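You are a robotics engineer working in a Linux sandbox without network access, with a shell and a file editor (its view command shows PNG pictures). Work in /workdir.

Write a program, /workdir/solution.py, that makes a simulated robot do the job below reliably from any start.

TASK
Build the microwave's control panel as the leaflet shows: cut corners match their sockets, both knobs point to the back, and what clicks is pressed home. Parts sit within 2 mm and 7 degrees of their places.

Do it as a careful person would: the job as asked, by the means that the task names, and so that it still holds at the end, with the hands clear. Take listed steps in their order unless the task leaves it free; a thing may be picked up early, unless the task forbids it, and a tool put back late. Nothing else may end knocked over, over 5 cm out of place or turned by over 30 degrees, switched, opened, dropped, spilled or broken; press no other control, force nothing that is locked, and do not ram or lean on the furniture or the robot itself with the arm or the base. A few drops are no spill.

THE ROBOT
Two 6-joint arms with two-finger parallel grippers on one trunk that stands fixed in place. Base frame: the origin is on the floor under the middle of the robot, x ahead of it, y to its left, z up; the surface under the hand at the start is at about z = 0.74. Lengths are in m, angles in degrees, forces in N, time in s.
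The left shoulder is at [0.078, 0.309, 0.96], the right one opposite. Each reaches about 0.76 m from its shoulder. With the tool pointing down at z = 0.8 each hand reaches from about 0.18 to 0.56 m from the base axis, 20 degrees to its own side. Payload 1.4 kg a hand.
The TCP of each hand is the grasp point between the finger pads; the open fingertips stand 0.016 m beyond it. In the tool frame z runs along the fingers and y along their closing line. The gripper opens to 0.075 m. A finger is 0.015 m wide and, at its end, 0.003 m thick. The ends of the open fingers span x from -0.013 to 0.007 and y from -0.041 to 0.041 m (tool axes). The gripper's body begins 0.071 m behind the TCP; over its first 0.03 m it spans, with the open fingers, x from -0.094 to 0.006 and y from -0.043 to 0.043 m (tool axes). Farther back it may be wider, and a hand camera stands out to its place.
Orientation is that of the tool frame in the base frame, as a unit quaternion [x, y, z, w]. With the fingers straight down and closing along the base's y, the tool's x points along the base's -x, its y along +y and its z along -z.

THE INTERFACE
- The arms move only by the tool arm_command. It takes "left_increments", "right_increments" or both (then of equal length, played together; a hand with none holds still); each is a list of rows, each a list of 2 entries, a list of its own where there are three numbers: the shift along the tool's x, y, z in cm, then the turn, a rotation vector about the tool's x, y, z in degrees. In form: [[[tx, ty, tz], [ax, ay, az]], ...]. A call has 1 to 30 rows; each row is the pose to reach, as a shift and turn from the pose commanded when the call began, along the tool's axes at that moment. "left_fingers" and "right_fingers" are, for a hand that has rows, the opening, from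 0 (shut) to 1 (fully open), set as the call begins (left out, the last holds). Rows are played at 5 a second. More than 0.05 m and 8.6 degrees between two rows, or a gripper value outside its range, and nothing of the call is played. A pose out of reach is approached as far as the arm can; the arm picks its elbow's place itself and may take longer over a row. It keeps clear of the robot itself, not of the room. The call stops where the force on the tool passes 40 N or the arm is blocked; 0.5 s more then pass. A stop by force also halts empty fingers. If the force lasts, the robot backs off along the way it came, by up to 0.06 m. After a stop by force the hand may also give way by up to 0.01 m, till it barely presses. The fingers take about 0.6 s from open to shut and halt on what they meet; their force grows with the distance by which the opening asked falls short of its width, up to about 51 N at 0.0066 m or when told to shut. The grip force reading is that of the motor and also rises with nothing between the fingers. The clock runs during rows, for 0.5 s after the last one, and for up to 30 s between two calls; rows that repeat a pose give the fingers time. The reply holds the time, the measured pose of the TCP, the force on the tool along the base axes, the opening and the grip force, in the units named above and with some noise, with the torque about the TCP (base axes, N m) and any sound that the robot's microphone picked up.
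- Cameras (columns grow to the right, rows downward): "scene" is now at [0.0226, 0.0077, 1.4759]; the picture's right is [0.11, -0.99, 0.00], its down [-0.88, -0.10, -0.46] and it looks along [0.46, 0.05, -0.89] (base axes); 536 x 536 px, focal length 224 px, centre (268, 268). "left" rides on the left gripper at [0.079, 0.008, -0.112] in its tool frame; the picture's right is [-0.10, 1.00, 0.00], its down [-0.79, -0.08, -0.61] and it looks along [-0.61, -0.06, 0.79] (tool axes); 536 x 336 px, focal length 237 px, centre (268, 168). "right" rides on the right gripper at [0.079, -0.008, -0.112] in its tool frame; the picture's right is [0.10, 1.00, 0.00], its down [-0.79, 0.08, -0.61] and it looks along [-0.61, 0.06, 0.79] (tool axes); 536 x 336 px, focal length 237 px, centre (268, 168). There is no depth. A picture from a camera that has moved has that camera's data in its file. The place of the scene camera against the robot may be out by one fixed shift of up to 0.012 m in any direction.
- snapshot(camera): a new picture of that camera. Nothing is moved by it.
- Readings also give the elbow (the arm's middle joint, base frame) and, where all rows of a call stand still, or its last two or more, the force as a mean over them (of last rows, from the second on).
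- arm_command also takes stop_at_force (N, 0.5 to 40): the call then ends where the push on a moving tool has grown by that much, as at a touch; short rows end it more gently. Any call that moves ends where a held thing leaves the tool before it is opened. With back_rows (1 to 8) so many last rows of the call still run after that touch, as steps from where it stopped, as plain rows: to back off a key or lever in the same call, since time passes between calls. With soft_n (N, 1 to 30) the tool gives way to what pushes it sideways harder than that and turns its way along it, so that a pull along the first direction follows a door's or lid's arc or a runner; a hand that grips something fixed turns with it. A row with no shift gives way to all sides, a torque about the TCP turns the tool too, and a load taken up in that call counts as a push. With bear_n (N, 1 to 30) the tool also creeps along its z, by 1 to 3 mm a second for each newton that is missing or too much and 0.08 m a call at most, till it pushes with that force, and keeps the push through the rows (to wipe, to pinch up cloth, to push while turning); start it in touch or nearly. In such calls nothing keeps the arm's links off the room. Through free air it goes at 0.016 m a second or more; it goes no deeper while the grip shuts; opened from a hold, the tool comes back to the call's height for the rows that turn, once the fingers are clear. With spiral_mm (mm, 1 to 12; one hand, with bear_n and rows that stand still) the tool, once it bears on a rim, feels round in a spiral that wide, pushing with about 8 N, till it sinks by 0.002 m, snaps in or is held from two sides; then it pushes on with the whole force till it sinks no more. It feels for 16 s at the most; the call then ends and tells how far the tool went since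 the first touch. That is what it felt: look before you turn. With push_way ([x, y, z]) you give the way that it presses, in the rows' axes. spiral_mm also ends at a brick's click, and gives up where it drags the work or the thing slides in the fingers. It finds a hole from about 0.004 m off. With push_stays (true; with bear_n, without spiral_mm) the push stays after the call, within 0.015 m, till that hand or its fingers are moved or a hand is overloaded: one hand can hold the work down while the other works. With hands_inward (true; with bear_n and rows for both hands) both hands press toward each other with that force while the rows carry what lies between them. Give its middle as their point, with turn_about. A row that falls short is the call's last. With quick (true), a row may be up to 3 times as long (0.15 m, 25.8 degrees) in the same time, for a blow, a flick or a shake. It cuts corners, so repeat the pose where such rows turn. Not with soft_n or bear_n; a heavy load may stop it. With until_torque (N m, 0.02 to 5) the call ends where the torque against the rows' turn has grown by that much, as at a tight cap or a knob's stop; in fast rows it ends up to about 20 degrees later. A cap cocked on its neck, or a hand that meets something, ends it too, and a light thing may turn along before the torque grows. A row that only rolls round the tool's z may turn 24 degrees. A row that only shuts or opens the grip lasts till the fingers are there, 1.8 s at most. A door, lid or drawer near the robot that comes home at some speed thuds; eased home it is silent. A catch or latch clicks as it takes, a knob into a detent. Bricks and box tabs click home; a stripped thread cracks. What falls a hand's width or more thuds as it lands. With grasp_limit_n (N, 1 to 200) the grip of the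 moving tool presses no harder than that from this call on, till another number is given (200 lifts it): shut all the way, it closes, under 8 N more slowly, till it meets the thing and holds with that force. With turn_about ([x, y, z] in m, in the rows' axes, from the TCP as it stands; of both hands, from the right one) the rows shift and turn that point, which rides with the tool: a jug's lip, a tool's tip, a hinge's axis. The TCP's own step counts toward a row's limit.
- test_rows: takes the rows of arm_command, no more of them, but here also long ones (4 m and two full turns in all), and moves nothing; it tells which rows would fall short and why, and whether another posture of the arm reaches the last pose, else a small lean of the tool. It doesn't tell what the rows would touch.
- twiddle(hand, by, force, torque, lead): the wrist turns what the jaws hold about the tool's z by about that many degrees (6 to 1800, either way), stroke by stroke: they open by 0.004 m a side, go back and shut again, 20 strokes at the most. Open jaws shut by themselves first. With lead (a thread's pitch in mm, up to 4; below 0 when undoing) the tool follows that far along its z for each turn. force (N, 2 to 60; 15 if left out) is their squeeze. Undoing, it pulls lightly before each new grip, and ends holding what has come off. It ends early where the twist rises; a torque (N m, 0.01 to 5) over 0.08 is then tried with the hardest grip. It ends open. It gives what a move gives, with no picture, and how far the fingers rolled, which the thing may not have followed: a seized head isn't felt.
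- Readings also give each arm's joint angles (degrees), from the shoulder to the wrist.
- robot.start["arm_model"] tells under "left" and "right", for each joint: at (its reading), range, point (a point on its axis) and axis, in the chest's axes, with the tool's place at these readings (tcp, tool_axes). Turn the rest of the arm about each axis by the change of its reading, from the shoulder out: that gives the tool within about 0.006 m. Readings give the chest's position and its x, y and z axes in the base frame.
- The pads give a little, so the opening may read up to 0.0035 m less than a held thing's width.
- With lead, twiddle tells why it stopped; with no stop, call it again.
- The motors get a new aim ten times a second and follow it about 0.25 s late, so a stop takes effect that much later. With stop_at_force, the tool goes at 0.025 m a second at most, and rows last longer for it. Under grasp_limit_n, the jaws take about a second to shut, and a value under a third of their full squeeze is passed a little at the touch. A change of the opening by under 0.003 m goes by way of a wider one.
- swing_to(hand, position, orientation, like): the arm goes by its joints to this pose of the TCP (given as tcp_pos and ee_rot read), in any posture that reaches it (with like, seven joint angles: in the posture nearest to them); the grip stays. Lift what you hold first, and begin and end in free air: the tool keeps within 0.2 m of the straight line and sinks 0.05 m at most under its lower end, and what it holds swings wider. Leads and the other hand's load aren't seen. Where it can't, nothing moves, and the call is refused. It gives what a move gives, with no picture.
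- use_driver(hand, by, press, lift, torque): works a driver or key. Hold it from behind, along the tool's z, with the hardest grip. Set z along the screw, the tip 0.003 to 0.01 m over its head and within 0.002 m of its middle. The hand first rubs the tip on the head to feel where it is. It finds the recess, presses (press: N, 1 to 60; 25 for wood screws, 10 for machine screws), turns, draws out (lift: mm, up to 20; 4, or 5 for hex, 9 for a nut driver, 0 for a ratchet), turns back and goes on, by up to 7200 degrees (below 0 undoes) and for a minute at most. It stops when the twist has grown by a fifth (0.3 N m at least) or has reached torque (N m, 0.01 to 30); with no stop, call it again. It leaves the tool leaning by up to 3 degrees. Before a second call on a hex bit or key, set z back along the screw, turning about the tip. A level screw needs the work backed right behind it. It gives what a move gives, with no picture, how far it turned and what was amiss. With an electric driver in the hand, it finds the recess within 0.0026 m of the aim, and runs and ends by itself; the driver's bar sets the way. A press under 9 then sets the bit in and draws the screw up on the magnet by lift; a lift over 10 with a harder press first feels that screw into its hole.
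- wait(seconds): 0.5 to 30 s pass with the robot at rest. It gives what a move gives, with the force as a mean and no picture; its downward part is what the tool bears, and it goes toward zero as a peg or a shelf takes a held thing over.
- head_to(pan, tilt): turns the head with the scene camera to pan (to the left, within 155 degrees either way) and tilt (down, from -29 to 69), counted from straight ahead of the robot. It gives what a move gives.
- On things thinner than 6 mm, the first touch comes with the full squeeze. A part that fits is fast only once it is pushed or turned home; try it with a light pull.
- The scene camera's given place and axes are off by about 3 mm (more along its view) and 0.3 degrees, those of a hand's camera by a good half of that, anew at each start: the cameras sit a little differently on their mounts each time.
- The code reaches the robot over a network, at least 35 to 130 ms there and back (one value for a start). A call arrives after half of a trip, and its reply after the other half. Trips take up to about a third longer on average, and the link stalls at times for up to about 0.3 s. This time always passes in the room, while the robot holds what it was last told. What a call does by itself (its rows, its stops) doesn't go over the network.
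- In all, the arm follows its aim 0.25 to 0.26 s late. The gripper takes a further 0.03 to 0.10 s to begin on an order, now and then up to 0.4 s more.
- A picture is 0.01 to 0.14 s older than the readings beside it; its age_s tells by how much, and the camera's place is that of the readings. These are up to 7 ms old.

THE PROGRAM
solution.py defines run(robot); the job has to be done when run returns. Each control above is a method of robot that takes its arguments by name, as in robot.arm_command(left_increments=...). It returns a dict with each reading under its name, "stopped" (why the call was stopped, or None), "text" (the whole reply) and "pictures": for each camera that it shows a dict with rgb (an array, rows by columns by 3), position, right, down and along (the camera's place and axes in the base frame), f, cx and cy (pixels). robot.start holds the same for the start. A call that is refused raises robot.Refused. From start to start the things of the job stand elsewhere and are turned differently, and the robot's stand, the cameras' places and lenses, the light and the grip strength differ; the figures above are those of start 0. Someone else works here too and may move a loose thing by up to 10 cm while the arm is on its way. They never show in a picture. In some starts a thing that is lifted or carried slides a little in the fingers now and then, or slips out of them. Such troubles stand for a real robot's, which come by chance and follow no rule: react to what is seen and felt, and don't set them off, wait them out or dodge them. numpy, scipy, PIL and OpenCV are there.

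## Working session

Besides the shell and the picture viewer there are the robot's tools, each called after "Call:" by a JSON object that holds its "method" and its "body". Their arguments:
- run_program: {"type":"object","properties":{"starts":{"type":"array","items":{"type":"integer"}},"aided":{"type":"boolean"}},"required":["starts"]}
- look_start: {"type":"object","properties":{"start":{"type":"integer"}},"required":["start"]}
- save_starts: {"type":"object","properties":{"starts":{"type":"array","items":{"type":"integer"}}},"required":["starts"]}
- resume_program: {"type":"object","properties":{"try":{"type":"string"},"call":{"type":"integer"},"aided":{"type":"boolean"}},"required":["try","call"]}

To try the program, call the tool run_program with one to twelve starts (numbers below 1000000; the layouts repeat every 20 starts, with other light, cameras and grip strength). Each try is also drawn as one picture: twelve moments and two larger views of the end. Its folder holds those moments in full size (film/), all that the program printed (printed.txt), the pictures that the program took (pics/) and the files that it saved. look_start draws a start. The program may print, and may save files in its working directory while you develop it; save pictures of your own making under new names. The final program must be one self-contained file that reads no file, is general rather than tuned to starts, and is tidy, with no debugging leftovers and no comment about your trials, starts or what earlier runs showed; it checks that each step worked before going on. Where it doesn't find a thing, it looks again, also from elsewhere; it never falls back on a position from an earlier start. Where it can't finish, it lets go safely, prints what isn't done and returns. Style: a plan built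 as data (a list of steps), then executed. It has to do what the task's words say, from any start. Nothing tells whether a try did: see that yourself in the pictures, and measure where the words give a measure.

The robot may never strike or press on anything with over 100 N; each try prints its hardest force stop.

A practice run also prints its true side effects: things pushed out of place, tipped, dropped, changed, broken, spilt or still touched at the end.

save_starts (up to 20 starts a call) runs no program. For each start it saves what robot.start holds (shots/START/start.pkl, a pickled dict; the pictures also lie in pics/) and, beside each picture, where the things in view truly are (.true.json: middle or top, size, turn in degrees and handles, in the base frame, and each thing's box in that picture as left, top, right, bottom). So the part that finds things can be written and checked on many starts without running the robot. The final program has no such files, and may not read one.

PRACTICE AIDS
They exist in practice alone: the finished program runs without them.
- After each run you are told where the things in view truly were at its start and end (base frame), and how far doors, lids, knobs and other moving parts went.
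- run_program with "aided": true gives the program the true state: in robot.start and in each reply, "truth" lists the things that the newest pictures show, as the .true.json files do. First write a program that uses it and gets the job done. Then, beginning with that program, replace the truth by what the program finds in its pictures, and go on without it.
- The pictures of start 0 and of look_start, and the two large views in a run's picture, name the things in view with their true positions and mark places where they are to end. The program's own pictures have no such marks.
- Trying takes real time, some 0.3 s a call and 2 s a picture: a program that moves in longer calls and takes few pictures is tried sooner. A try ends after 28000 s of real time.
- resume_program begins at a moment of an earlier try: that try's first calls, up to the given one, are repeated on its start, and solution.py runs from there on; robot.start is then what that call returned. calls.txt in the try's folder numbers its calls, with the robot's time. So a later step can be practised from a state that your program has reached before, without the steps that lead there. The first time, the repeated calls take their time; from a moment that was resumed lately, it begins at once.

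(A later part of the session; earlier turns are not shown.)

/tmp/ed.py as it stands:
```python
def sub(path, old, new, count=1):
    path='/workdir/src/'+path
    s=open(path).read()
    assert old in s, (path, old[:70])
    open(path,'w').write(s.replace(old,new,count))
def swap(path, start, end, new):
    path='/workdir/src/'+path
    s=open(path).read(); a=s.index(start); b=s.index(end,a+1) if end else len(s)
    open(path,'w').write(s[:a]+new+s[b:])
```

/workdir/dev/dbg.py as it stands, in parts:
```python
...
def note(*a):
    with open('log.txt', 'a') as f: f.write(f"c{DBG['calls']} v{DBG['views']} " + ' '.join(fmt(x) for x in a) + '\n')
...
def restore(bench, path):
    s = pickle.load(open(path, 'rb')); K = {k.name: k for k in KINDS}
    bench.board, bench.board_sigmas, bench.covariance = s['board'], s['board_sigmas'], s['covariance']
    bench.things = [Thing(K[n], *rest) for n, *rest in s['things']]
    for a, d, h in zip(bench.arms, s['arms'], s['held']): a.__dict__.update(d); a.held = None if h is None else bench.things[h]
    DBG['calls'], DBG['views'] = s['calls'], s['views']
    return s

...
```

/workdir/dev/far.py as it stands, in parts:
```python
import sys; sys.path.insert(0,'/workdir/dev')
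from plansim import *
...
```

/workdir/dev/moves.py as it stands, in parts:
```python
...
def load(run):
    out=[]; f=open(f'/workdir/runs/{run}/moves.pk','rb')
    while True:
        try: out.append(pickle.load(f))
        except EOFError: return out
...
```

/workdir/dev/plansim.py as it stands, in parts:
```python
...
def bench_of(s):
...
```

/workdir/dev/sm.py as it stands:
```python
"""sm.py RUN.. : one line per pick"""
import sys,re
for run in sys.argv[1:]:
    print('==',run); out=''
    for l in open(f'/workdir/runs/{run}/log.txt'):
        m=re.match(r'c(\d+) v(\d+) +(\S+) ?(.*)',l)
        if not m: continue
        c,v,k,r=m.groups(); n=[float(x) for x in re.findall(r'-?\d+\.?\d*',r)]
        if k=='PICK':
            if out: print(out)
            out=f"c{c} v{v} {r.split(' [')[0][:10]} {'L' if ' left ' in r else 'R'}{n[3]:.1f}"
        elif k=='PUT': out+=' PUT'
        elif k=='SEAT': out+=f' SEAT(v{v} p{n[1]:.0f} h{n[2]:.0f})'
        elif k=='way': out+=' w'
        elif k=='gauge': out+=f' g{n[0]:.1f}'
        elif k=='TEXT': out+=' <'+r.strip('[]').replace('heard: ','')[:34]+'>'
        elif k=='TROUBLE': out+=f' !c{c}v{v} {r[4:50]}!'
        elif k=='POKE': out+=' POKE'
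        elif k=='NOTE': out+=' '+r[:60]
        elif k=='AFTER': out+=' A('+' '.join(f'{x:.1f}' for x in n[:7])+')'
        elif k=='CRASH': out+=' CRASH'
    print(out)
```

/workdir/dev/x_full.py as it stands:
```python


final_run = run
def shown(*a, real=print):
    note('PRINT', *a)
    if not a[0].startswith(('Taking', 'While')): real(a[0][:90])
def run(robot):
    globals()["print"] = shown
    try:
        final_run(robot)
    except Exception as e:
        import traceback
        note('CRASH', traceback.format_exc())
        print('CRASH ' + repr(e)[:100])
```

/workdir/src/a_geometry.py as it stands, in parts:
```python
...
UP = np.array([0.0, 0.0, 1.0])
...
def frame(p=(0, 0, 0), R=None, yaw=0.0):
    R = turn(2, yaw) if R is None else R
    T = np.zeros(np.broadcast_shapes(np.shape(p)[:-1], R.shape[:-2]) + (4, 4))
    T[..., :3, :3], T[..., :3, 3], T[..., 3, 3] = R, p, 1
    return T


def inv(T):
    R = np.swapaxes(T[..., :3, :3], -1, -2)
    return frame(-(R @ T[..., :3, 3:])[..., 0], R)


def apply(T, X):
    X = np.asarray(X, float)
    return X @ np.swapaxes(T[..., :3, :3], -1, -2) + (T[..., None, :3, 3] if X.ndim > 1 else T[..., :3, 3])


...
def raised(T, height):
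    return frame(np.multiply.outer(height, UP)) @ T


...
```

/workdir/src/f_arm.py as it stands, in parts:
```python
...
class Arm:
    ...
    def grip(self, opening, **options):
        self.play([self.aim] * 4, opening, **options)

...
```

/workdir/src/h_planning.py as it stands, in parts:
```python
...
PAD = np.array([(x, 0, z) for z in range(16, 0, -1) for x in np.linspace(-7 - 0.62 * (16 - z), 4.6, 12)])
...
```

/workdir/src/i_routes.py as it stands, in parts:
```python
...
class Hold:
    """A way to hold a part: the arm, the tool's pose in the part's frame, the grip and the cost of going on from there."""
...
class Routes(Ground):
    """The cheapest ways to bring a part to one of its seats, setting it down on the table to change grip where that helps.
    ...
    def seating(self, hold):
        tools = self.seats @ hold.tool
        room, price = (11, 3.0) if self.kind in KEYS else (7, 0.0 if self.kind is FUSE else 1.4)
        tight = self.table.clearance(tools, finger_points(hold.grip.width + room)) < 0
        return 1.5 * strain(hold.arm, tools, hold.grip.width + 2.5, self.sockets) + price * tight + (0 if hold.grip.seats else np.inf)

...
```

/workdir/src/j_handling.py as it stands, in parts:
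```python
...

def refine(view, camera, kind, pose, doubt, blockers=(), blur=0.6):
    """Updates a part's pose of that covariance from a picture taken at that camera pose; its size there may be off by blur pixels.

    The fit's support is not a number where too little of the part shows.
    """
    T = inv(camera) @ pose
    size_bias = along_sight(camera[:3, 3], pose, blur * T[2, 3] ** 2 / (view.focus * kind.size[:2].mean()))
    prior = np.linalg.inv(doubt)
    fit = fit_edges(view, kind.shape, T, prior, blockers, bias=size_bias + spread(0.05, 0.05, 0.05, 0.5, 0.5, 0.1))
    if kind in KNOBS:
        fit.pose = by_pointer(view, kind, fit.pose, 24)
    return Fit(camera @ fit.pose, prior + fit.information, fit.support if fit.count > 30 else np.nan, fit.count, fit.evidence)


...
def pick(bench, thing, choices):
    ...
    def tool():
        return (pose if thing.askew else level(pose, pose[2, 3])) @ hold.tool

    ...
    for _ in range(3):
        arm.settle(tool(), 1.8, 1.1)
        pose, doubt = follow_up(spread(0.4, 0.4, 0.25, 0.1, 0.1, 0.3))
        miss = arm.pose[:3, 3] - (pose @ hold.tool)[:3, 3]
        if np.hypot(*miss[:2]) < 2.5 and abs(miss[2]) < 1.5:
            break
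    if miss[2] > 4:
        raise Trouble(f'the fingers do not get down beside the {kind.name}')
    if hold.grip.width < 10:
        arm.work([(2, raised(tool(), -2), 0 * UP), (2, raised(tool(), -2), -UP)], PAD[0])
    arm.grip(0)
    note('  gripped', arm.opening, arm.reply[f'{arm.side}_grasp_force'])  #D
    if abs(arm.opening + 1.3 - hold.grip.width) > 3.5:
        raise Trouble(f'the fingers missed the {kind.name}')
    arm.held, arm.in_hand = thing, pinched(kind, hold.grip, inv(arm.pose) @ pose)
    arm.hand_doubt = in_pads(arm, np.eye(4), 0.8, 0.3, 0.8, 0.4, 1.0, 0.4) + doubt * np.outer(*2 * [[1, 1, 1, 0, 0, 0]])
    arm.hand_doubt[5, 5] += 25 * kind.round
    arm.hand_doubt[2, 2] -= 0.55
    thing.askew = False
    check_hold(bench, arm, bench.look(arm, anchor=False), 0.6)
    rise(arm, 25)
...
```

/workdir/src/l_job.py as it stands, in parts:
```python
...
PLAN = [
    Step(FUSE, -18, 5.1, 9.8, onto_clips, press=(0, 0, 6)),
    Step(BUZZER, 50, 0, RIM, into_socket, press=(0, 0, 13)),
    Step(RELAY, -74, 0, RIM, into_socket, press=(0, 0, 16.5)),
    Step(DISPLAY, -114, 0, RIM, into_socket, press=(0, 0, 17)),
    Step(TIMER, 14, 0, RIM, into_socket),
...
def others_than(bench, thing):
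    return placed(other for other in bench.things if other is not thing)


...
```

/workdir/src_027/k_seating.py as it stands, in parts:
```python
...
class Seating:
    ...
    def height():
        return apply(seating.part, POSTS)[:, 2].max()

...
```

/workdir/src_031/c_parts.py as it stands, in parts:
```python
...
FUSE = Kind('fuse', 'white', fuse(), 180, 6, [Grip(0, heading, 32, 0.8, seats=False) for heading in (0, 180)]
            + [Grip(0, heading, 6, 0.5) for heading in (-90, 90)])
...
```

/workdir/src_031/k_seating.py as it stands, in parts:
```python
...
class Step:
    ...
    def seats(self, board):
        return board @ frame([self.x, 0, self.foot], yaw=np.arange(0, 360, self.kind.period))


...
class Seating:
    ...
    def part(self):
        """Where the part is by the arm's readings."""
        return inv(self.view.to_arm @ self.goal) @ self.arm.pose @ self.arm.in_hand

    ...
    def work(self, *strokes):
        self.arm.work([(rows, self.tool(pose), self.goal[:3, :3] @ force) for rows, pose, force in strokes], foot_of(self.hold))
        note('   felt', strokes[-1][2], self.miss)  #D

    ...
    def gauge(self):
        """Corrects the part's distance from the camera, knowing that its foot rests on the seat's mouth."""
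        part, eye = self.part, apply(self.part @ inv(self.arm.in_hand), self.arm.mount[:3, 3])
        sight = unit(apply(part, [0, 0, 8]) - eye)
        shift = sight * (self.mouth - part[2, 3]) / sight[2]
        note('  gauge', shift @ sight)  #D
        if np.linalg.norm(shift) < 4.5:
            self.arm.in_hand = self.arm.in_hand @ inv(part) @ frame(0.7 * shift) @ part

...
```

```bash
cd /workdir; python3 dev/sm.py 033_start25 033_start28; grep -E "PICK|PUT|gripped|in hand|down|inspect" runs/033_start28/log.txt | cut -c1-200 | head -40
```

```text
== 033_start25
c135 v40 fuse L1.0 PUT
c155 v46 fuse L0.0 PUT
c178 v52 fuse L0.2 SEAT(v57 p23 h1) lay 0.04 -0.09 -2.48 A(1.0 -0.1 -2.1 -0.0 0.6 -0.0 0.0) centre width 30.70 3.21 A(1.0 0.3 -0.1 3.7 0.3 0.0 0.0) POKE <snap> A(1.0 -0.1 -0.7 0.2 -0.2 -0.0 -0.4)
== 033_start28
c147 v43 fuse L1.0 PUT
c168 v49 fuse L0.0 PUT
c190 v55 fuse L0.4 PUT
c213 v61 fuse L0.4 PUT
c238 v67 fuse R0.5 PUT
c261 v73 fuse L0.5 PUT !c283v79 fuse comes no nearer to its seat!
c284 v79 fuse L0.8 PUT
c305 v85 fuse L1.0 PUT
c329 v91 fuse R1.2 PUT
c352 v97 fuse L1.4 !c360v100 fingers missed the fuse!
c363 v100 fuse L1.5 PUT
c387 v106 fuse R0.5 PUT
c412 v112 fuse R1.2 PUT
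c437 v118 fuse L1.0 PUT
c460 v124 fuse R1.0 PUT
c480 v130 fuse R1.4 PUT !c499v136 fuse comes no nearer to its seat!
c502 v136 fuse L1.4 PUT
c524 v142 fuse R1.7 SEAT(v147 p38 h0) lay -0.19 0.65 -0.42 A(1.0 -0.1 1.0 4.8 0.8 -0.0 -0.2) centre width 36.00 -3.46 width 31.10 -0.95 A(1.0 -0.1 0.1 5.4 0.4 -0.0 -0.1) POKE <snap> A(1.0 -0.1 0.1 0.2 -0.0 0.0 0.3)
c147 v43 PICK fuse [343.63 294.84] 87.60 left cost 1.02 width 32 opening 52.00 pitch 16.00 heading -92.40
c150 v44   inspect [341.32 295.29 11.58] 86.99 0.82 [[e fuse [341.00 294.00 755.00] [752.00 758.00] -93.00 0] [ block [341.00 294.00 747.00] [740.00 754.00] -93.00 0]]
c156 v46   gripped 30.80 53.60
c157 v47   in hand [-0.09 -0.02 -0.07 0.12 0.01 0.13] 0.81 opening 30.80
c159 v48   in hand [-0.07 0.02 0.02 0.16 0.01 0.16] 0.86 opening 30.80
c160 v48 PUT [330.00 240.00] 120.00
c163 v49   in hand [-0.01 -0.00 0.12 0.09 -0.03 0.08] 0.83 opening 30.80
c164 v49   down [0.51 0.25 -0.66 0.14 0.06 0.36]
c168 v49 PICK fuse [329.53 240.32] 120.36 left cost 0.01 width 6 opening 26.00 pitch 16.00 heading 30.36
c171 v50   inspect [329.25 239.36 0.02] 119.91 0.83 [[e fuse [329.00 238.00 743.00] [740.00 746.00] -60.00 1]]
c178 v52   gripped 4.80 52.80
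c179 v53   in hand [0.03 0.01 -0.24 -0.24 -0.00 -0.02] 0.82 opening 4.80
c181 v54   in hand [0.03 -0.09 -0.12 0.01 -0.00 -0.04] 0.79 opening 4.80
c182 v54 PUT [330.00 240.00] 60.00
c185 v55   in hand [-0.02 -0.11 -0.03 -0.44 -0.00 -0.08] 0.76 opening 4.80
c186 v55   down [0.31 0.17 -1.19 0.26 -0.17 -0.45]
c190 v55 PICK fuse [330.01 240.35] 59.55 left cost 0.42 width 6 opening 26.00 pitch 23.00 heading -30.45
c193 v56   inspect [330.63 239.22 -0.07] 59.33 0.84 [[e fuse [329.00 238.00 743.00] [740.00 747.00] -121.00 6]]
c201 v58   gripped 4.70 52.70
c202 v59   in hand [0.13 0.16 -0.20 -0.26 -0.01 -0.05] 0.80 opening 4.70
c204 v60   in hand [0.06 -0.10 -0.07 -0.31 -0.00 -0.06] 0.80 opening 4.70
c205 v60 PUT [330.00 240.00] 150.00
c208 v61   in hand [0.08 0.10 -0.10 0.37 -0.00 -0.02] 0.68 opening 4.70
c209 v61   down [0.61 1.91 -0.27 -0.12 -0.04 -0.32]
c213 v61 PICK fuse [328.52 238.65] 149.68 left cost 0.42 width 6 opening 26.00 pitch 8.00 heading -120.32
c217 v62   inspect [330.55 240.03 -0.05] 150.65 0.81 [[e fuse [328.00 238.00 743.00] [740.00 747.00] -30.00 6]]
c223 v64   gripped 5.20 52.70
c224 v65   in hand [-0.10 0.58 0.19 0.23 0.00 -0.06] 0.80 opening 5.20
c226 v66   in hand [-0.04 0.05 0.01 -0.01 0.00 -0.01] 0.83 opening 5.20
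c227 v66 PUT [330.00 200.00] 150.00
c230 v67   in hand [-0.04 0.03 0.02 0.12 0.00 0.00] 0.83 opening 5.20
c231 v67   down [1.07 0.14 -0.11 0.13 0.04 -0.14]
c238 v67 PICK fuse [329.00 200.41] 149.86 right cost 0.46 width 6 opening 26.00 pitch 37.00 heading 59.86
c241 v68   inspect [328.02 198.74 -0.15] 149.87 0.80 [[e fuse [327.00 198.00 743.00] [739.00 748.00] -30.00 31]]
c247 v70   gripped 4.90 52.90
c248 v71   in hand [-0.13 -0.48 0.16 0.04 0.01 0.08] 0.78 opening 4.90
c250 v72   in hand [0.02 -0.01 -0.10 -0.22 -0.01 -0.00] 0.76 opening 4.90
c251 v72 PUT [330.00 200.00] 150.00
c254 v73   in hand [0.01 -0.02 0.00 -0.11 -0.00 -0.03] 0.74 opening 4.90
c255 v73   down [0.12 0.01 -1.00 -0.05 -0.13 -0.14]
```

```bash
cd /workdir; python3 - <<'E'
import sys; sys.path.insert(0,'/workdir/dev')
from ed import *
sub('i_routes.py',"""        tools = self.seats @ hold.tool
""","""        \"\"\"The cost of each seat with this hold. The fuse is let go on top of its clips.\"\"\"
        tools = raised(self.seats, 6 * (self.kind is FUSE)) @ hold.tool
""")
E
./build.sh dev/x_full.py; cat > /tmp/t.py <<'E'
import sys,glob; sys.path.insert(0,'/workdir'); sys.path.insert(0,'/workdir/dev')
from plansim import *
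b=bench_of(8); restore(b,sorted(glob.glob(f'/workdir/runs/033_start28/ck*.pk'))[-1])
th=next(t for t in b.things if t.kind is FUSE)
r=Routes(b,FUSE,others_than(b,th),PLAN[0].seats(b.board))
for n in (55,61,67,73,79,85,91,106,112,118,124,130,136):
    v=pickle.load(open(f'/workdir/runs/033_start28/v{n:03d}.pkl','rb')); T=inv(v['held'][1])
    h=Hold(b.arms[v['side']=='right'],T,FUSE.grips[2]); print(n,r.seating(h),apply(T,PAD)[:,2].min().round(1))
E
python3 /tmp/t.py
```

```text
55 [ inf 0.01] -0.7
61 [ inf 0.01] -1.3
67 [0.11  inf] -2.7
73 [ inf 0.26] -1.4
79 [0.01  inf] -2.8
85 [0.01  inf] -2.0
91 [ inf 0.11] -2.6
106 [ inf 0.11] -0.8
112 [0.29  inf] -1.0
118 [0.47  inf] -1.0
124 [0.01  inf] 1.2
130 [inf inf] 1.2
136 [inf inf] -0.1
```

```bash
cd /workdir; cat > /tmp/t.py <<'E'
import sys,glob; sys.path.insert(0,'/workdir'); sys.path.insert(0,'/workdir/dev')
from plansim import *
for n in range(44,62):
    v=pickle.load(open(f'/workdir/runs/033_start25/v{n:03d}.pkl','rb'))
    if v['held']: T=inv(v['held'][1]); print(n,apply(T,PAD)[:,2].min().round(1))
E
python3 /tmp/t.py; grep -A42 "c178 v52 PICK" runs/033_start25/log.txt | cut -c1-200
```

```text
44 -0.3
45 -0.2
46 0.0
50 -0.3
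51 -0.5
52 -0.6
56 0.4
57 0.1
58 -0.0
59 0.0
60 -0.0
c178 v52 PICK fuse [491.14 360.31] 0.22 left cost 0.23 width 6 opening 26.00 pitch 23.00 heading -89.78
c182 v53   recognise fuse [-1.59 0.18 -0.10 0.00 -0.00 -0.48] 0.84 [0.08]
c182 v53   inspect [489.55 360.48 -0.10] -0.26 0.84 [[e fuse [495.00 350.00 743.00] [740.00 746.00] 179.00 1]]
c182 v53   settle [1.47 0.15 31.13]
c183 v53   settle [1.17 0.43 1.08]
c184 v54   track [0.92 -0.27 -0.14 0.06 0.03 0.63] 0.82 z -0.24 tool [-5.27 0.31 -14.29 -0.33 0.17 0.72]
c184 v54   settle [0.32 0.70 15.22]
c185 v54   settle [1.00 -0.07 0.30]
c186 v55   track [0.18 -0.45 -0.83 0.02 -0.00 0.12] 0.79 z -1.08 tool [-0.08 0.83 -1.19 -0.34 0.17 0.10]
c188 v55   gripped 4.70 55.10
c189 v56   in hand [0.13 -0.26 0.37 -0.22 -0.01 -0.10] 0.82 opening 4.70
c191 v57   in hand [-0.02 -0.01 0.08 -0.02 0.00 -0.03] 0.84 opening 4.70
c192 v57 SEAT 91.08 pitch 22.70 heading 1.21 leeway 29.04 tip -0.02
c195 v57 anchor left 14 0 0.83 2063 [0.03 0.35 -0.26 0.01 -0.11 0.04]
c195 v58   in hand [0.03 0.14 -0.05 0.33 -0.00 0.02] 0.85 opening 4.70
c195 v58   MISS True [1.74 1.16 20.34 0.68 -0.37 -0.14] [[e fuse [553.00 50.00 785.00] [781.00 790.00] -91.00 14]]
c195 v58   settle [-0.98 1.63 10.72]
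c196 v58   settle [-0.04 0.05 -1.90]
c197 v58 anchor left 15 0 0.82 2027 [-0.25 0.28 -0.18 0.03 -0.20 -0.02]
c197 v59   in hand [-0.01 0.10 0.01 0.32 0.00 -0.00] 0.85 opening 4.70
c197 v59   MISS True [0.14 -0.05 7.84 0.47 -0.14 0.11] [[e fuse [554.00 48.00 772.00] [768.00 776.00] -90.00 14]]
c198 v59    felt [0.00 0.00 -1.50] [0.02 -0.48 1.74 -0.18 -0.04 0.10]
c200 v59 anchor left 15 0 0.81 1987 [0.61 -0.58 -0.40 -0.00 -0.15 0.05]
c200 v60   in hand [0.00 0.04 -0.04 0.18 0.00 -0.01] 0.81 opening 4.70
c200 v60   MISS True [0.04 -0.09 2.22 0.03 -0.12 0.07] [[e fuse [554.00 48.00 767.00] [763.00 771.00] -90.00 14]]
c200 v60 NOTE lay 0.04 -0.09 -2.48
c203 v60 anchor left 15 0 0.83 2120 [0.17 0.19 -0.12 0.04 -0.01 -0.07]
c203 v61   AFTER fuse 1 [-0.12 -2.15 -0.02 0.61 -0.00 0.00] 0.86 0.84 [[e fuse [554.00 48.00 767.00] [763.00 771.00] -90.00 14]]
c204 v61 NOTE centre
c207 v61 anchor left 15 0 0.66 1238 [-0.43 -0.47 -0.08 -0.11 0.33 -0.19]
c207 v62   settle [0.47 -0.87 22.42]
c208 v62   settle [0.42 0.03 -0.87]
c209 v62   settle [-1.35 0.64 -1.15]
c210 v62   settle [-1.24 0.65 -1.15]
c211 v62   settle [-1.38 0.28 -1.05]
c214 v62 NOTE width 30.70 3.21
c217 v62 anchor left 15 0 0.68 1250 [-1.12 -1.31 1.50 -0.04 0.33 0.15]
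c217 v63   AFTER fuse 1 [0.29 -0.10 3.67 0.33 0.00 0.01] 0.85 0.74 [[e fuse [555.00 48.00 768.00] [763.00 772.00] -90.00 14]]
c218 v63 POKE fuse left pitch 23.00 heading -30.00
c221 v63 anchor left 15 0 0.83 1789 [0.35 0.20 -0.11 -0.09 0.08 -0.07]
c221 v64   settle [1.48 -0.30 15.53]
c222 v64   settle [0.96 0.08 3.51]
c223 v64   settle [-0.45 0.24 0.26]
```

```bash
cd /workdir; python3 - <<'E'
import sys; sys.path.insert(0,'/workdir/dev')
from ed import *
sub('j_handling.py',"""    if hold.grip.width < 10:
        arm.work([(2, raised(tool(), -2), 0 * UP), (2, raised(tool(), -2), -UP)], PAD[0])
""","""    if hold.grip.width < 10:
        arm.work([(2, raised(tool(), -2), 0 * UP), (2, raised(tool(), -2), -UP)], PAD[0])
        note('NOTE table', apply(arm.pose, PAD)[:, 2].min() - pose[2, 3])  #D
        pose = frame(0.8 * sight_shift(arm.pose @ arm.mount, pose, np.clip(apply(arm.pose, PAD)[:, 2].min() - pose[2, 3], -3, 2))) @ pose
""")
sub('j_handling.py',"def refine(",'''def sight_shift(camera, pose, height):
    """The shift along the line of sight that raises a part by that height."""
    sight = pose[:3, 3] - camera[:3, 3]
    return sight * height / sight[2]


def refine(''')
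swap('k_seating.py',"        part, eye = self.part","        if np.linalg.norm(shift)","""        part = self.part
        shift = sight_shift(part @ inv(self.arm.in_hand) @ self.arm.mount, raised(part, 8), self.mouth - part[2, 3])
        note('  gauge', -np.sign(shift[2]) * np.linalg.norm(shift))  #D
""")
E
./build.sh dev/x_full.py
```

```text
(no output)
```

Call:
{"method": "run_program", "body": {"starts": [49,53,55,56,57,58,59,20,24,22], "aided": true}}

```text
start 49: the program ran to its end; ended at 1475 s after 1092 calls; force stops 2, the hardest at 40 N; side effects: none; picture: runs/034_start49/film.png
truly, at the start (base frame, m): power selector middle [0.488, 0.436, 0.758], turned 77.0 degrees; clockwork timer middle [0.581, 0.277, 0.758], turned 0.0 degrees; stop keycap middle [0.391, -0.269, 0.751], turned -37.0 degrees; start keycap middle [0.435, 0.085, 0.751], turned -52.0 degrees; door plunger middle [0.496, -0.31, 0.756], turned -51.0 degrees; display module middle [0.279, 0.244, 0.749], turned -93.0 degrees; relay middle [0.347, 0.353, 0.748], turned -176.0 degrees; buzzer middle [0.575, 0.066, 0.747], turned -25.0 degrees; line fuse middle [0.405, 0.161, 0.755], turned -65.0 degrees; microswitch middle [0.565, -0.077, 0.748], turned 159.0 degrees; microswitch middle [0.704, -0.247, 0.748], turned 179.0 degrees; fascia middle [0.654, -0.048, 0.748], turned 86.0 degrees; display bezel middle [0.38, -0.113, 0.746], turned 112.0 degrees; small knob middle [0.65, -0.264, 0.749], turned -155.0 degrees; large knob middle [0.783, -0.246, 0.749], turned -65.0 degrees; grooved block middle [0.405, 0.161, 0.747], turned -65.0 degrees
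truly, at the end (base frame, m): clockwork timer middle [0.505, -0.034, 0.774], turned -90.0 degrees; stop keycap middle [0.505, -0.094, 0.777], turned 90.0 degrees; start keycap middle [0.505, -0.118, 0.777], turned 90.0 degrees; door plunger middle [0.505, -0.146, 0.772], turned 90.0 degrees; fascia middle [0.505, -0.02, 0.772], turned -90.0 degrees; display bezel middle [0.505, 0.094, 0.783], turned 90.0 degrees; small knob middle [0.505, 0.024, 0.79], turned -91.0 degrees; large knob middle [0.783, -0.246, 0.749], turned -65.0 degrees
Giving up: the large knob could not be fitted.
Not done: the large knob is not fitted.

start 53: the program ran to its end; ended at 1056 s after 773 calls; force stops 0; side effects: none; picture: runs/034_start53/film.png
truly, at the start (base frame, m): power selector middle [0.384, 0.114, 0.758], turned 130.0 degrees; clockwork timer middle [0.385, 0.225, 0.758], turned -128.0 degrees; stop keycap middle [0.28, -0.016, 0.751], turned 110.0 degrees; start keycap middle [0.558, -0.123, 0.751], turned -144.0 degrees; door plunger middle [0.552, -0.222, 0.756], turned 9.0 degrees; display module middle [0.541, 0.385, 0.749], turned -133.0 degrees; relay middle [0.492, 0.499, 0.748], turned -80.0 degrees; line fuse middle [0.533, 0.315, 0.755], turned -70.0 degrees; microswitch middle [0.43, -0.278, 0.748], turned 10.0 degrees; microswitch middle [0.276, -0.228, 0.748], turned 146.0 degrees; fascia middle [0.599, 0.072, 0.748], turned -94.0 degrees; display bezel middle [0.496, -0.399, 0.746], turned -93.0 degrees; small knob middle [0.475, -0.3, 0.749], turned -150.0 degrees; large knob middle [0.565, -0.343, 0.749], turned 85.0 degrees; grooved block middle [0.533, 0.315, 0.747], turned -70.0 degrees
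truly, at the end (base frame, m): power selector middle [0.505, 0.124, 0.774], turned -90.0 degrees; clockwork timer middle [0.505, 0.066, 0.774], turned -90.0 degrees; stop keycap middle [0.505, 0.006, 0.777], turned 89.0 degrees; start keycap middle [0.505, -0.018, 0.777], turned -90.0 degrees; door plunger middle [0.505, -0.046, 0.772], turned 90.0 degrees; display module middle [0.505, 0.194, 0.765], turned -91.0 degrees; fascia middle [0.505, 0.08, 0.772], turned -90.0 degrees; display bezel middle [0.505, 0.194, 0.783], turned -90.0 degrees; small knob middle [0.505, 0.124, 0.79], turned -92.0 degrees; large knob middle [0.505, 0.066, 0.79], turned -91.0 degrees; grooved block middle [0.533, 0.315, 0.747], turned -70.0 degrees
The panel is built.

start 55: the program ran to its end; ended at 1204 s after 941 calls; force stops 0; side effects: none; picture: runs/034_start55/film.png
truly, at the start (base frame, m): power selector middle [0.723, 0.305, 0.758], turned 105.0 degrees; clockwork timer middle [0.573, 0.189, 0.758], turned 69.0 degrees; stop keycap middle [0.429, -0.347, 0.751], turned -134.0 degrees; start keycap middle [0.588, -0.396, 0.751], turned 122.0 degrees; door plunger middle [0.412, -0.044, 0.756], turned -69.0 degrees; display module middle [0.435, 0.114, 0.749], turned -65.0 degrees; relay middle [0.48, 0.0, 0.748], turned 72.0 degrees; buzzer middle [0.385, 0.146, 0.747], turned -166.0 degrees; line fuse middle [0.446, 0.266, 0.755], turned -56.0 degrees; microswitch middle [0.467, -0.186, 0.748], turned 177.0 degrees; fascia middle [0.709, -0.046, 0.748], turned -102.0 degrees; display bezel middle [0.471, -0.055, 0.746], turned 84.0 degrees; small knob middle [0.602, -0.325, 0.749], turned -85.0 degrees; large knob middle [0.501, -0.317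, 0.749], turned -26.0 degrees; grooved block middle [0.446, 0.266, 0.747], turned -56.0 degrees
truly, at the end (base frame, m): power selector middle [0.555, -0.026, 0.774], turned -90.0 degrees; clockwork timer middle [0.555, -0.084, 0.774], turned -90.0 degrees; stop keycap middle [0.555, -0.144, 0.777], turned -90.0 degrees; door plunger middle [0.555, -0.196, 0.772], turned -90.0 degrees; display module middle [0.555, 0.044, 0.765], turned -89.0 degrees; fascia middle [0.555, -0.07, 0.772], turned -90.0 degrees; display bezel middle [0.555, 0.044, 0.783], turned 91.0 degrees; small knob middle [0.555, -0.026, 0.79], turned -93.0 degrees; large knob middle [0.555, -0.084, 0.79], turned -91.0 degrees; grooved block middle [0.447, 0.266, 0.747], turned -56.0 degrees
The panel is built.

start 56: the program ran to its end; ended at 1155 s after 878 calls; force stops 0; side effects: none; picture: runs/034_start56/film.png
truly, at the start (base frame, m): power selector middle [0.41, -0.072, 0.758], turned -161.0 degrees; clockwork timer middle [0.617, 0.231, 0.758], turned 46.0 degrees; stop keycap middle [0.267, -0.358, 0.751], turned 10.0 degrees; start keycap middle [0.628, -0.348, 0.751], turned -94.0 degrees; door plunger middle [0.564, -0.347, 0.756], turned 87.0 degrees; display module middle [0.524, 0.18, 0.749], turned -176.0 degrees; relay middle [0.418, -0.207, 0.748], turned -87.0 degrees; buzzer middle [0.338, 0.061, 0.747], turned 93.0 degrees; line fuse middle [0.326, 0.11, 0.755], turned -66.0 degrees; microswitch middle [0.578, 0.02, 0.748], turned 179.0 degrees; microswitch middle [0.707, -0.315, 0.748], turned 135.0 degrees; fascia middle [0.675, -0.111, 0.748], turned 92.0 degrees; display bezel middle [0.608, -0.535, 0.746], turned 44.0 degrees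; small knob middle [0.382, -0.156, 0.749], turned 23.0 degrees; large knob middle [0.512, -0.42, 0.749], turned -148.0 degrees; grooved block middle [0.326, 0.11, 0.747], turned -66.0 degrees
truly, at the end (base frame, m): power selector middle [0.505, -0.026, 0.774], turned -90.0 degrees; clockwork timer middle [0.505, -0.084, 0.774], turned -90.0 degrees; stop keycap middle [0.505, -0.144, 0.777], turned 90.0 degrees; start keycap middle [0.505, -0.168, 0.777], turned 90.0 degrees; door plunger middle [0.505, -0.196, 0.772], turned -90.0 degrees; buzzer middle [0.505, -0.12, 0.763], turned 41.0 degrees; line fuse middle [0.505, -0.052, 0.765], turned 90.0 degrees; microswitch middle [0.505, -0.168, 0.764], turned 90.0 degrees; fascia middle [0.505, -0.07, 0.772], turned -90.0 degrees; display bezel middle [0.505, 0.044, 0.783], turned 91.0 degrees; small knob middle [0.505, -0.026, 0.79], turned -91.0 degrees; large knob middle [0.505, -0.084, 0.79], turned -91.0 degrees
The panel is built.

start 57: the program ran to its end; ended at 1057 s after 777 calls; force stops 0; side effects: none; picture: runs/034_start57/film.png
truly, at the start (base frame, m): power selector middle [0.375, 0.084, 0.758], turned -132.0 degrees; clockwork timer middle [0.368, 0.013, 0.758], turned -47.0 degrees; stop keycap middle [0.425, -0.274, 0.751], turned -88.0 degrees; start keycap middle [0.597, -0.304, 0.751], turned -47.0 degrees; door plunger middle [0.579, -0.423, 0.756], turned 39.0 degrees; display module middle [0.211, 0.137, 0.749], turned -44.0 degrees; relay middle [0.389, 0.413, 0.748], turned 60.0 degrees; buzzer middle [0.596, 0.428, 0.747], turned -13.0 degrees; line fuse middle [0.522, 0.32, 0.755], turned -51.0 degrees; fascia middle [0.597, -0.101, 0.748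], turned -87.0 degrees; display bezel middle [0.374, -0.119, 0.746], turned 67.0 degrees; small knob middle [0.556, -0.365, 0.749], turned -8.0 degrees; large knob middle [0.446, -0.043, 0.749], turned 166.0 degrees; grooved block middle [0.522, 0.32, 0.747], turned -51.0 degrees
truly, at the end (base frame, m): power selector middle [0.505, 0.024, 0.774], turned -90.0 degrees; clockwork timer middle [0.505, -0.034, 0.774], turned -90.0 degrees; stop keycap middle [0.505, -0.094, 0.777], turned -90.0 degrees; start keycap middle [0.505, -0.118, 0.777], turned 90.0 degrees; door plunger middle [0.505, -0.146, 0.772], turned 90.0 degrees; display module middle [0.505, 0.094, 0.765], turned -89.0 degrees; fascia middle [0.505, -0.02, 0.772], turned -90.0 degrees; display bezel middle [0.505, 0.094, 0.783], turned 90.0 degrees; small knob middle [0.505, 0.024, 0.79], turned -91.0 degrees; large knob middle [0.505, -0.034, 0.79], turned -90.0 degrees; grooved block middle [0.522, 0.32, 0.747], turned -51.0 degrees
The panel is built.

start 58: the program ran to its end; ended at 1143 s after 870 calls; force stops 0; side effects: none; picture: runs/034_start58/film.png
truly, at the start (base frame, m): power selector middle [0.48, 0.47, 0.758], turned 130.0 degrees; clockwork timer middle [0.564, 0.352, 0.758], turned 108.0 degrees; stop keycap middle [0.484, -0.167, 0.751], turned 156.0 degrees; start keycap middle [0.382, -0.138, 0.751], turned -7.0 degrees; door plunger middle [0.363, -0.027, 0.756], turned -145.0 degrees; display module middle [0.391, 0.097, 0.749], turned 86.0 degrees; relay middle [0.33, 0.275, 0.748], turned 82.0 degrees; buzzer middle [0.416, 0.17, 0.747], turned 18.0 degrees; line fuse middle [0.42, 0.381, 0.755], turned -50.0 degrees; microswitch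 middle [0.671, 0.029, 0.748], turned 11.0 degrees; microswitch middle [0.321, -0.284, 0.748], turned 159.0 degrees; fascia middle [0.611, 0.071, 0.748], turned -88.0 degrees; display bezel middle [0.412, -0.21, 0.746], turned 169.0 degrees; small knob middle [0.432, -0.135, 0.749], turned -5.0 degrees; large knob middle [0.573, -0.19, 0.749], turned -156.0 degrees; grooved block middle [0.42, 0.381, 0.747], turned -50.0 degrees
truly, at the end (base frame, m): clockwork timer middle [0.505, 0.066, 0.774], turned -90.0 degrees; stop keycap middle [0.505, 0.006, 0.777], turned -90.0 degrees; start keycap middle [0.505, -0.018, 0.777], turned 90.0 degrees; door plunger middle [0.505, -0.046, 0.772], turned -90.0 degrees; fascia middle [0.505, 0.08, 0.772], turned -90.0 degrees; display bezel middle [0.505, 0.194, 0.783], turned 91.0 degrees; small knob middle [0.505, 0.124, 0.79], turned -90.0 degrees; large knob middle [0.505, 0.066, 0.79], turned -92.0 degrees; grooved block middle [0.42, 0.381, 0.747], turned -50.0 degrees
The panel is built.

start 59: the program ran to its end; ended at 548 s after 423 calls; force stops 0; side effects: none; picture: runs/034_start59/film.png
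truly, at the start (base frame, m): power selector middle [0.546, 0.329, 0.758], turned -46.0 degrees; clockwork timer middle [0.414, 0.081, 0.758], turned -140.0 degrees; stop keycap middle [0.409, -0.344, 0.751], turned -97.0 degrees; start keycap middle [0.503, -0.305, 0.751], turned 81.0 degrees; door plunger middle [0.744, -0.329, 0.756], turned -62.0 degrees; display module middle [0.764, 0.272, 0.749], turned 111.0 degrees; relay middle [0.525, 0.426, 0.748], turned 30.0 degrees; buzzer middle [0.397, 0.375, 0.747], turned 124.0 degrees; line fuse middle [0.4, 0.226, 0.755], turned -120.0 degrees; microswitch middle [0.449, -0.137, 0.748], turned 173.0 degrees; microswitch middle [0.634, -0.373, 0.748], turned -159.0 degrees; fascia middle [0.645, -0.062, 0.748], turned -94.0 degrees; display bezel middle [0.417, -0.195, 0.746], turned -46.0 degrees; small knob middle [0.394, -0.477, 0.749], turned 103.0 degrees; large knob middle [0.464, -0.028, 0.749], turned 154.0 degrees; grooved block middle [0.4, 0.226, 0.747], turned -120.0 degrees
truly, at the end (base frame, m): power selector middle [0.546, 0.329, 0.758], turned -46.0 degrees; clockwork timer middle [0.414, 0.081, 0.758], turned -140.0 degrees; stop keycap middle [0.409, -0.344, 0.751], turned -97.0 degrees; start keycap middle [0.503, -0.305, 0.751], turned 81.0 degrees; door plunger middle [0.744, -0.329, 0.756], turned -62.0 degrees; display module middle [0.838, 0.277, 0.749], turned -13.0 degrees; relay middle [0.555, 0.054, 0.765], turned -90.0 degrees; buzzer middle [0.555, -0.07, 0.763], turned 132.0 degrees; line fuse middle [0.555, -0.002, 0.765], turned -90.0 degrees; microswitch middle [0.449, -0.137, 0.748], turned 173.0 degrees; microswitch middle [0.634, -0.373, 0.748], turned -159.0 degrees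; fascia middle [0.645, -0.062, 0.748], turned -94.0 degrees; display bezel middle [0.417, -0.195, 0.746], turned -46.0 degrees; small knob middle [0.394, -0.477, 0.749], turned 103.0 degrees; large knob middle [0.464, -0.028, 0.749], turned 154.0 degrees; grooved block middle [0.4, 0.225, 0.747], turned -120.0 degrees
Giving up: the display module could not be fitted.
Not done: the display module is not fitted; the timer is not fitted; the selector is not f

start 20: the program ran to its end; ended at 760 s after 547 calls; force stops 0; side effects: none; picture: runs/034_start20/film.png
truly, at the start (base frame, m): power selector middle [0.571, 0.163, 0.758], turned -176.0 degrees; clockwork timer middle [0.347, 0.347, 0.758], turned -66.0 degrees; stop keycap middle [0.683, 0.011, 0.751], turned 75.0 degrees; start keycap middle [0.553, -0.163, 0.751], turned 163.0 degrees; door plunger middle [0.375, -0.255, 0.756], turned -137.0 degrees; display module middle [0.496, 0.216, 0.749], turned -107.0 degrees; relay middle [0.37, 0.099, 0.748], turned -9.0 degrees; buzzer middle [0.342, 0.18, 0.747], turned -49.0 degrees; line fuse middle [0.502, 0.342, 0.755], turned -62.0 degrees; microswitch middle [0.49, -0.234, 0.748], turned 51.0 degrees; microswitch middle [0.383, -0.164, 0.748], turned -18.0 degrees; fascia middle [0.618, -0.048, 0.748], turned -90.0 degrees; display bezel middle [0.754, -0.238, 0.746], turned -159.0 degrees; small knob middle [0.278, -0.018, 0.749], turned -98.0 degrees; large knob middle [0.547, -0.353, 0.749], turned -42.0 degrees; grooved block middle [0.502, 0.342, 0.747], turned -62.0 degrees
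truly, at the end (base frame, m): power selector middle [0.505, 0.024, 0.774], turned -90.0 degrees; clockwork timer middle [0.505, -0.034, 0.774], turned -90.0 degrees; stop keycap middle [0.683, 0.011, 0.751], turned 75.0 degrees; start keycap middle [0.505, -0.118, 0.777], turned -90.0 degrees; door plunger middle [0.505, -0.146, 0.772], turned -90.0 degrees; display module middle [0.505, 0.094, 0.765], turned -90.0 degrees; relay middle [0.505, 0.054, 0.765], turned -90.0 degrees; buzzer middle [0.505, -0.07, 0.763], turned -139.0 degrees; line fuse middle [0.505, -0.002, 0.765], turned -90.0 degrees; microswitch middle [0.505, -0.118, 0.764], turned 90.0 degrees; microswitch middle [0.505, -0.094, 0.764], turned 90.0 degrees; fascia middle [0.618, -0.048, 0.748], turned -90.0 degrees; display bezel middle [0.754, -0.238, 0.746], turned -159.0 degrees; small knob middle [0.278, -0.018, 0.749], turned -98.0 degrees; large knob middle [0.547, -0.353, 0.749], turned -42.0 degrees; grooved block middle [0.502, 0.342, 0.747], turned -62.0 degrees
Giving up: the stop keycap could not be fitted.
Not done: the stop keycap is not fitted; the fascia is not fitted; the bezel is not fitted

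start 24: the program ran to its end; ended at 1119 s after 868 calls; force stops 0; side effects: none; picture: runs/034_start24/film.png
truly, at the start (base frame, m): power selector middle [0.586, 0.086, 0.758], turned 175.0 degrees; clockwork timer middle [0.484, 0.159, 0.758], turned -168.0 degrees; stop keycap middle [0.361, -0.302, 0.751], turned -20.0 degrees; start keycap middle [0.388, -0.225, 0.751], turned -125.0 degrees; door plunger middle [0.597, -0.453, 0.756], turned -49.0 degrees; display module middle [0.571, 0.236, 0.749], turned 45.0 degrees; relay middle [0.347, 0.018, 0.748], turned -96.0 degrees; buzzer middle [0.569, 0.358, 0.747], turned 25.0 degrees; line fuse middle [0.411, 0.185, 0.755], turned -66.0 degrees; microswitch middle [0.487, -0.336, 0.748], turned 76.0 degrees; microswitch middle [0.361, -0.151, 0.748], turned -27.0 degrees; fascia middle [0.618, -0.12, 0.748], turned -94.0 degrees; display bezel middle [0.583, -0.377, 0.746], turned 121.0 degrees; small knob middle [0.467, -0.455, 0.749], turned 102.0 degrees; large knob middle [0.412, -0.012, 0.749], turned -95.0 degrees; grooved block middle [0.411, 0.185, 0.747], turned -66.0 degrees
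truly, at the end (base frame, m): power selector middle [0.505, -0.026, 0.774], turned -90.0 degrees; clockwork timer middle [0.505, -0.084, 0.774], turned -90.0 degrees; stop keycap middle [0.505, -0.144, 0.777], turned 90.0 degrees; start keycap middle [0.505, -0.168, 0.777], turned -90.0 degrees; door plunger middle [0.505, -0.196, 0.772], turned 90.0 degrees; display module middle [0.505, 0.044, 0.765], turned -89.0 degrees; fascia middle [0.505, -0.07, 0.772], turned -90.0 degrees; display bezel middle [0.505, 0.044, 0.783], turned 90.0 degrees; small knob middle [0.505, -0.026, 0.79], turned -92.0 degrees; large knob middle [0.505, -0.084, 0.79], turned -91.0 degrees
The panel is built.

start 22: the program ran to its end; ended at 986 s after 722 calls; force stops 0; side effects: none; picture: runs/034_start22/film.png
truly, at the start (base frame, m): power selector middle [0.297, 0.167, 0.758], turned 12.0 degrees; clockwork timer middle [0.411, 0.229, 0.758], turned 58.0 degrees; stop keycap middle [0.377, -0.269, 0.751], turned -53.0 degrees; start keycap middle [0.415, 0.025, 0.751], turned 166.0 degrees; door plunger middle [0.37, -0.063, 0.756], turned 32.0 degrees; display module middle [0.402, 0.104, 0.749], turned -37.0 degrees; relay middle [0.558, 0.412, 0.748], turned 81.0 degrees; buzzer middle [0.507, 0.426, 0.747], turned 16.0 degrees; line fuse middle [0.323, 0.266, 0.755], turned -89.0 degrees; microswitch middle [0.399, 0.172, 0.748], turned -67.0 degrees; microswitch middle [0.367, -0.188, 0.748], turned 90.0 degrees; fascia middle [0.621, 0.063, 0.748], turned 109.0 degrees; display bezel middle [0.334, -0.374, 0.746], turned -95.0 degrees; small knob middle [0.571, -0.238, 0.749], turned 119.0 degrees; large knob middle [0.421, -0.147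, 0.749], turned -10.0 degrees; grooved block middle [0.323, 0.266, 0.747], turned -89.0 degrees
truly, at the end (base frame, m): power selector middle [0.505, 0.074, 0.774], turned -90.0 degrees; clockwork timer middle [0.505, 0.016, 0.774], turned -90.0 degrees; stop keycap middle [0.505, -0.044, 0.777], turned 90.0 degrees; start keycap middle [0.505, -0.068, 0.777], turned -90.0 degrees; door plunger middle [0.505, -0.096, 0.772], turned 90.0 degrees; display module middle [0.505, 0.144, 0.765], turned -89.0 degrees; fascia middle [0.505, 0.03, 0.772], turned -90.0 degrees; display bezel middle [0.505, 0.144, 0.783], turned -90.0 degrees; small knob middle [0.505, 0.074, 0.79], turned -89.0 degrees; large knob middle [0.505, 0.016, 0.79], turned -89.0 degrees; grooved block middle [0.323, 0.265, 0.747], turned -89.0 degrees
The panel is built.
```

```bash
cd /workdir; cp -r src src_034; python3 dev/sm.py 034_start49 034_start59 034_start20 | cut -c1-420
```

```text
== 034_start49
c138 v41 fuse L1.0 PUT
c159 v47 fuse L0.0 table -1.71 SEAT(v52 p15 h-0) lay 0.47 1.30 2.43 A(1.0 0.1 1.2 4.8 0.3 0.0 -0.1) centre width 30.90 1.12 A(1.0 -0.2 -0.2 5.2 -0.5 -0.0 0.1) POKE <snap> A(1.0 -0.1 -0.2 0.1 0.9 -0.0 -0.3)
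c212 v60 buzzer L0.0 PUT
c232 v66 buzzer L0.0 SEAT(v71 p24 h-60) w <snap>
c259 v73 relay L0.0 SEAT(v78 p18 h-0) w <snap>
c285 v80 display mo L0.2 SEAT(v85 p17 h-89) w <snap>
c315 v87 timer L0.0 SEAT(v92 p23 h-90) w A(1.0 0.8 2.3 2.5 0.6 -3.5 0.5) A(2.0 -0.4 0.1 0.5 0.0 0.6 0.2)
c361 v99 selector L0.0 SEAT(v104 p16 h-90) w A(1.0 -0.1 0.0 -0.3 1.9 3.3 0.9)
c393 v108 microswitc R0.5 SEAT(v114 p36 h90) w <snap>
c428 v116 microswitc R0.0 PUT
c451 v122 microswitc R0.0 SEAT(v127 p17 h-0) w <snap>
c480 v129 door plung R0.0 SEAT(v134 p16 h90) w A(1.0 -0.4 0.3 1.3 0.4 1.6 -0.6)
c509 v138 start keyc R0.2 <stopped in row 9 (right hand): the> !c513v139 right arm was stopped: stopped in row 9 (right! realigned [0.11 0.24 -0.28 0.36 0.04 0.15]
c520 v139 start keyc L1.0 SEAT(v144 p44 h-90) w w g-12.8 w g1.6 w g-13.9 !c582v153 start keycap does not go in! PUT
c595 v154 start keyc R0.0 SEAT(v159 p17 h90) w g-0.7 w A(1.0 -0.3 -0.5 1.3 -1.3 2.1 0.0)
c634 v165 stop keyca R0.0 SEAT(v170 p17 h90) w A(1.0 -0.2 -0.1 0.8 0.7 0.8 -0.7) A(2.0 -0.1 0.3 0.2 0.1 0.6 0.2) A(2.0 -0.2 -0.0 0.5 0.5 0.1 0.3) A(2.0 -0.5 0.0 1.2 0.4 0.8 0.3) A(1.0 -0.4 0.0 1.7 0.8 2.8 -0.4) A(1.0 -0.1 0.3 1.2 0.9 2.6 0.0)
c692 v183 fascia R1.1 PUT
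c715 v189 fascia R0.0 SEAT(v194 p16 h90) w <snap>
c746 v197 bezel L0.0 SEAT(v202 p16 h-91) w <snap>
c776 v205 small knob R0.1 SEAT(v210 p25 h60) w <snap> A(1.0 0.1 0.2 0.1 -1.8 -4.7 0.6)
c807 v213 large knob R4.7 !c823v217 right arm does not reach there!
c826 v217 large knob R4.7 <stopped in row 9 (right hand): the> !c839v220 right arm was stopped: stopped in row 9 (right! realigned [0.05 -0.39 0.78 -0.40 -0.17 -0.12]
c843 v220 large knob R5.0 !c846v221 large knob is not where it was!
c930 v246 large knob R4.1 !c933v247 large knob is not where it was!
c987 v263 large knob R3.8 !c990v264 large knob is not where it was!
c1062 v286 large knob R4.2 !c1065v287 large knob is not where it was!
c1087 v292 large knob R4.0 !c1090v293 large knob is not where it was!
== 034_start59
c139 v41 fuse L1.2 PUT
c161 v47 fuse L0.2 table -0.75 SEAT(v52 p30 h1) lay -0.08 -1.33 -1.43 A(1.0 0.1 1.0 4.6 0.4 0.0 0.2) centre width 35.80 -0.75 width 37.60 -4.74 width 30.70 1.39 A(1.0 0.1 -0.2 3.9 -0.3 0.0 -0.1) POKE <snap> A(1.0 -0.1 -0.7 0.2 0.1 -0.0 -0.3)
c228 v60 buzzer L0.5 SEAT(v65 p37 h-59) w <snap>
c256 v67 relay L0.5 SEAT(v72 p37 h-89) w <snap>
c282 v74 display mo L6.0 !c285v75 left arm does not reach there!
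c286 v75 display mo L6.7 !c289v76 display module lies another way round!
c290 v76 display mo L5.3 !c295v78 left arm does not reach there!
c296 v78 display mo L5.5 !c299v79 display module lies another way round!
c300 v79 display mo L5.4 !c321v84 fingers missed the display module!
c324 v84 display mo L6.0 !c327v85 display module is not where it was! !c421v113 display module is nowhere to be seen!
== 034_start20
c138 v41 fuse L1.0 PUT
c159 v47 fuse L0.0 table -0.58 SEAT(v52 p23 h-1) lay -0.16 0.27 -1.73 A(1.0 0.1 2.0 4.8 -0.3 0.0 -0.1) centre width 30.80 0.86 A(1.0 0.1 -0.2 4.2 0.1 0.0 0.1) POKE <snap> A(1.0 -0.1 -1.2 0.1 -0.4 -0.0 -0.3)
c212 v60 buzzer R0.0 PUT
c233 v66 buzzer R0.0 SEAT(v71 p17 h-61) w <snap>
c265 v73 relay L0.0 SEAT(v78 p17 h-91) w <snap>
c292 v80 display mo L0.0 SEAT(v85 p16 h-91) w <snap>
c318 v87 timer L0.2 SEAT(v92 p30 h-91) w A(1.0 0.0 -0.2 0.2 0.6 0.7 -0.8)
c352 v96 selector L1.0 PUT
c374 v102 selector L0.0 !c388v107 selector slipped out!
c393 v108 selector L0.2 SEAT(v113 p23 h-91) w A(1.0 0.1 0.4 0.2 1.3 -0.1 1.4)
c424 v117 microswitc R0.0 SEAT(v122 p17 h89) w <snap>
c450 v124 microswitc R0.0 SEAT(v129 p20 h89) w <snap>
c488 v133 door plung R0.0 SEAT(v138 p17 h89) w A(1.0 0.1 -0.2 0.3 -0.5 1.3 0.3)
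c517 v142 start keyc R0.9 SEAT(v147 p31 h89) w A(1.0 -0.1 0.1 0.6 0.0 1.3 -0.0) !c545v151 and can take the stop keycap! !c545v151 and can take the stop keycap! !c545v151 and can take the stop keycap! !c545v151 and can take the stop keycap! !c545v151 and can take the stop keycap! !c545v151 and can take the stop keycap! !c545v151 and can take the stop keycap!
```

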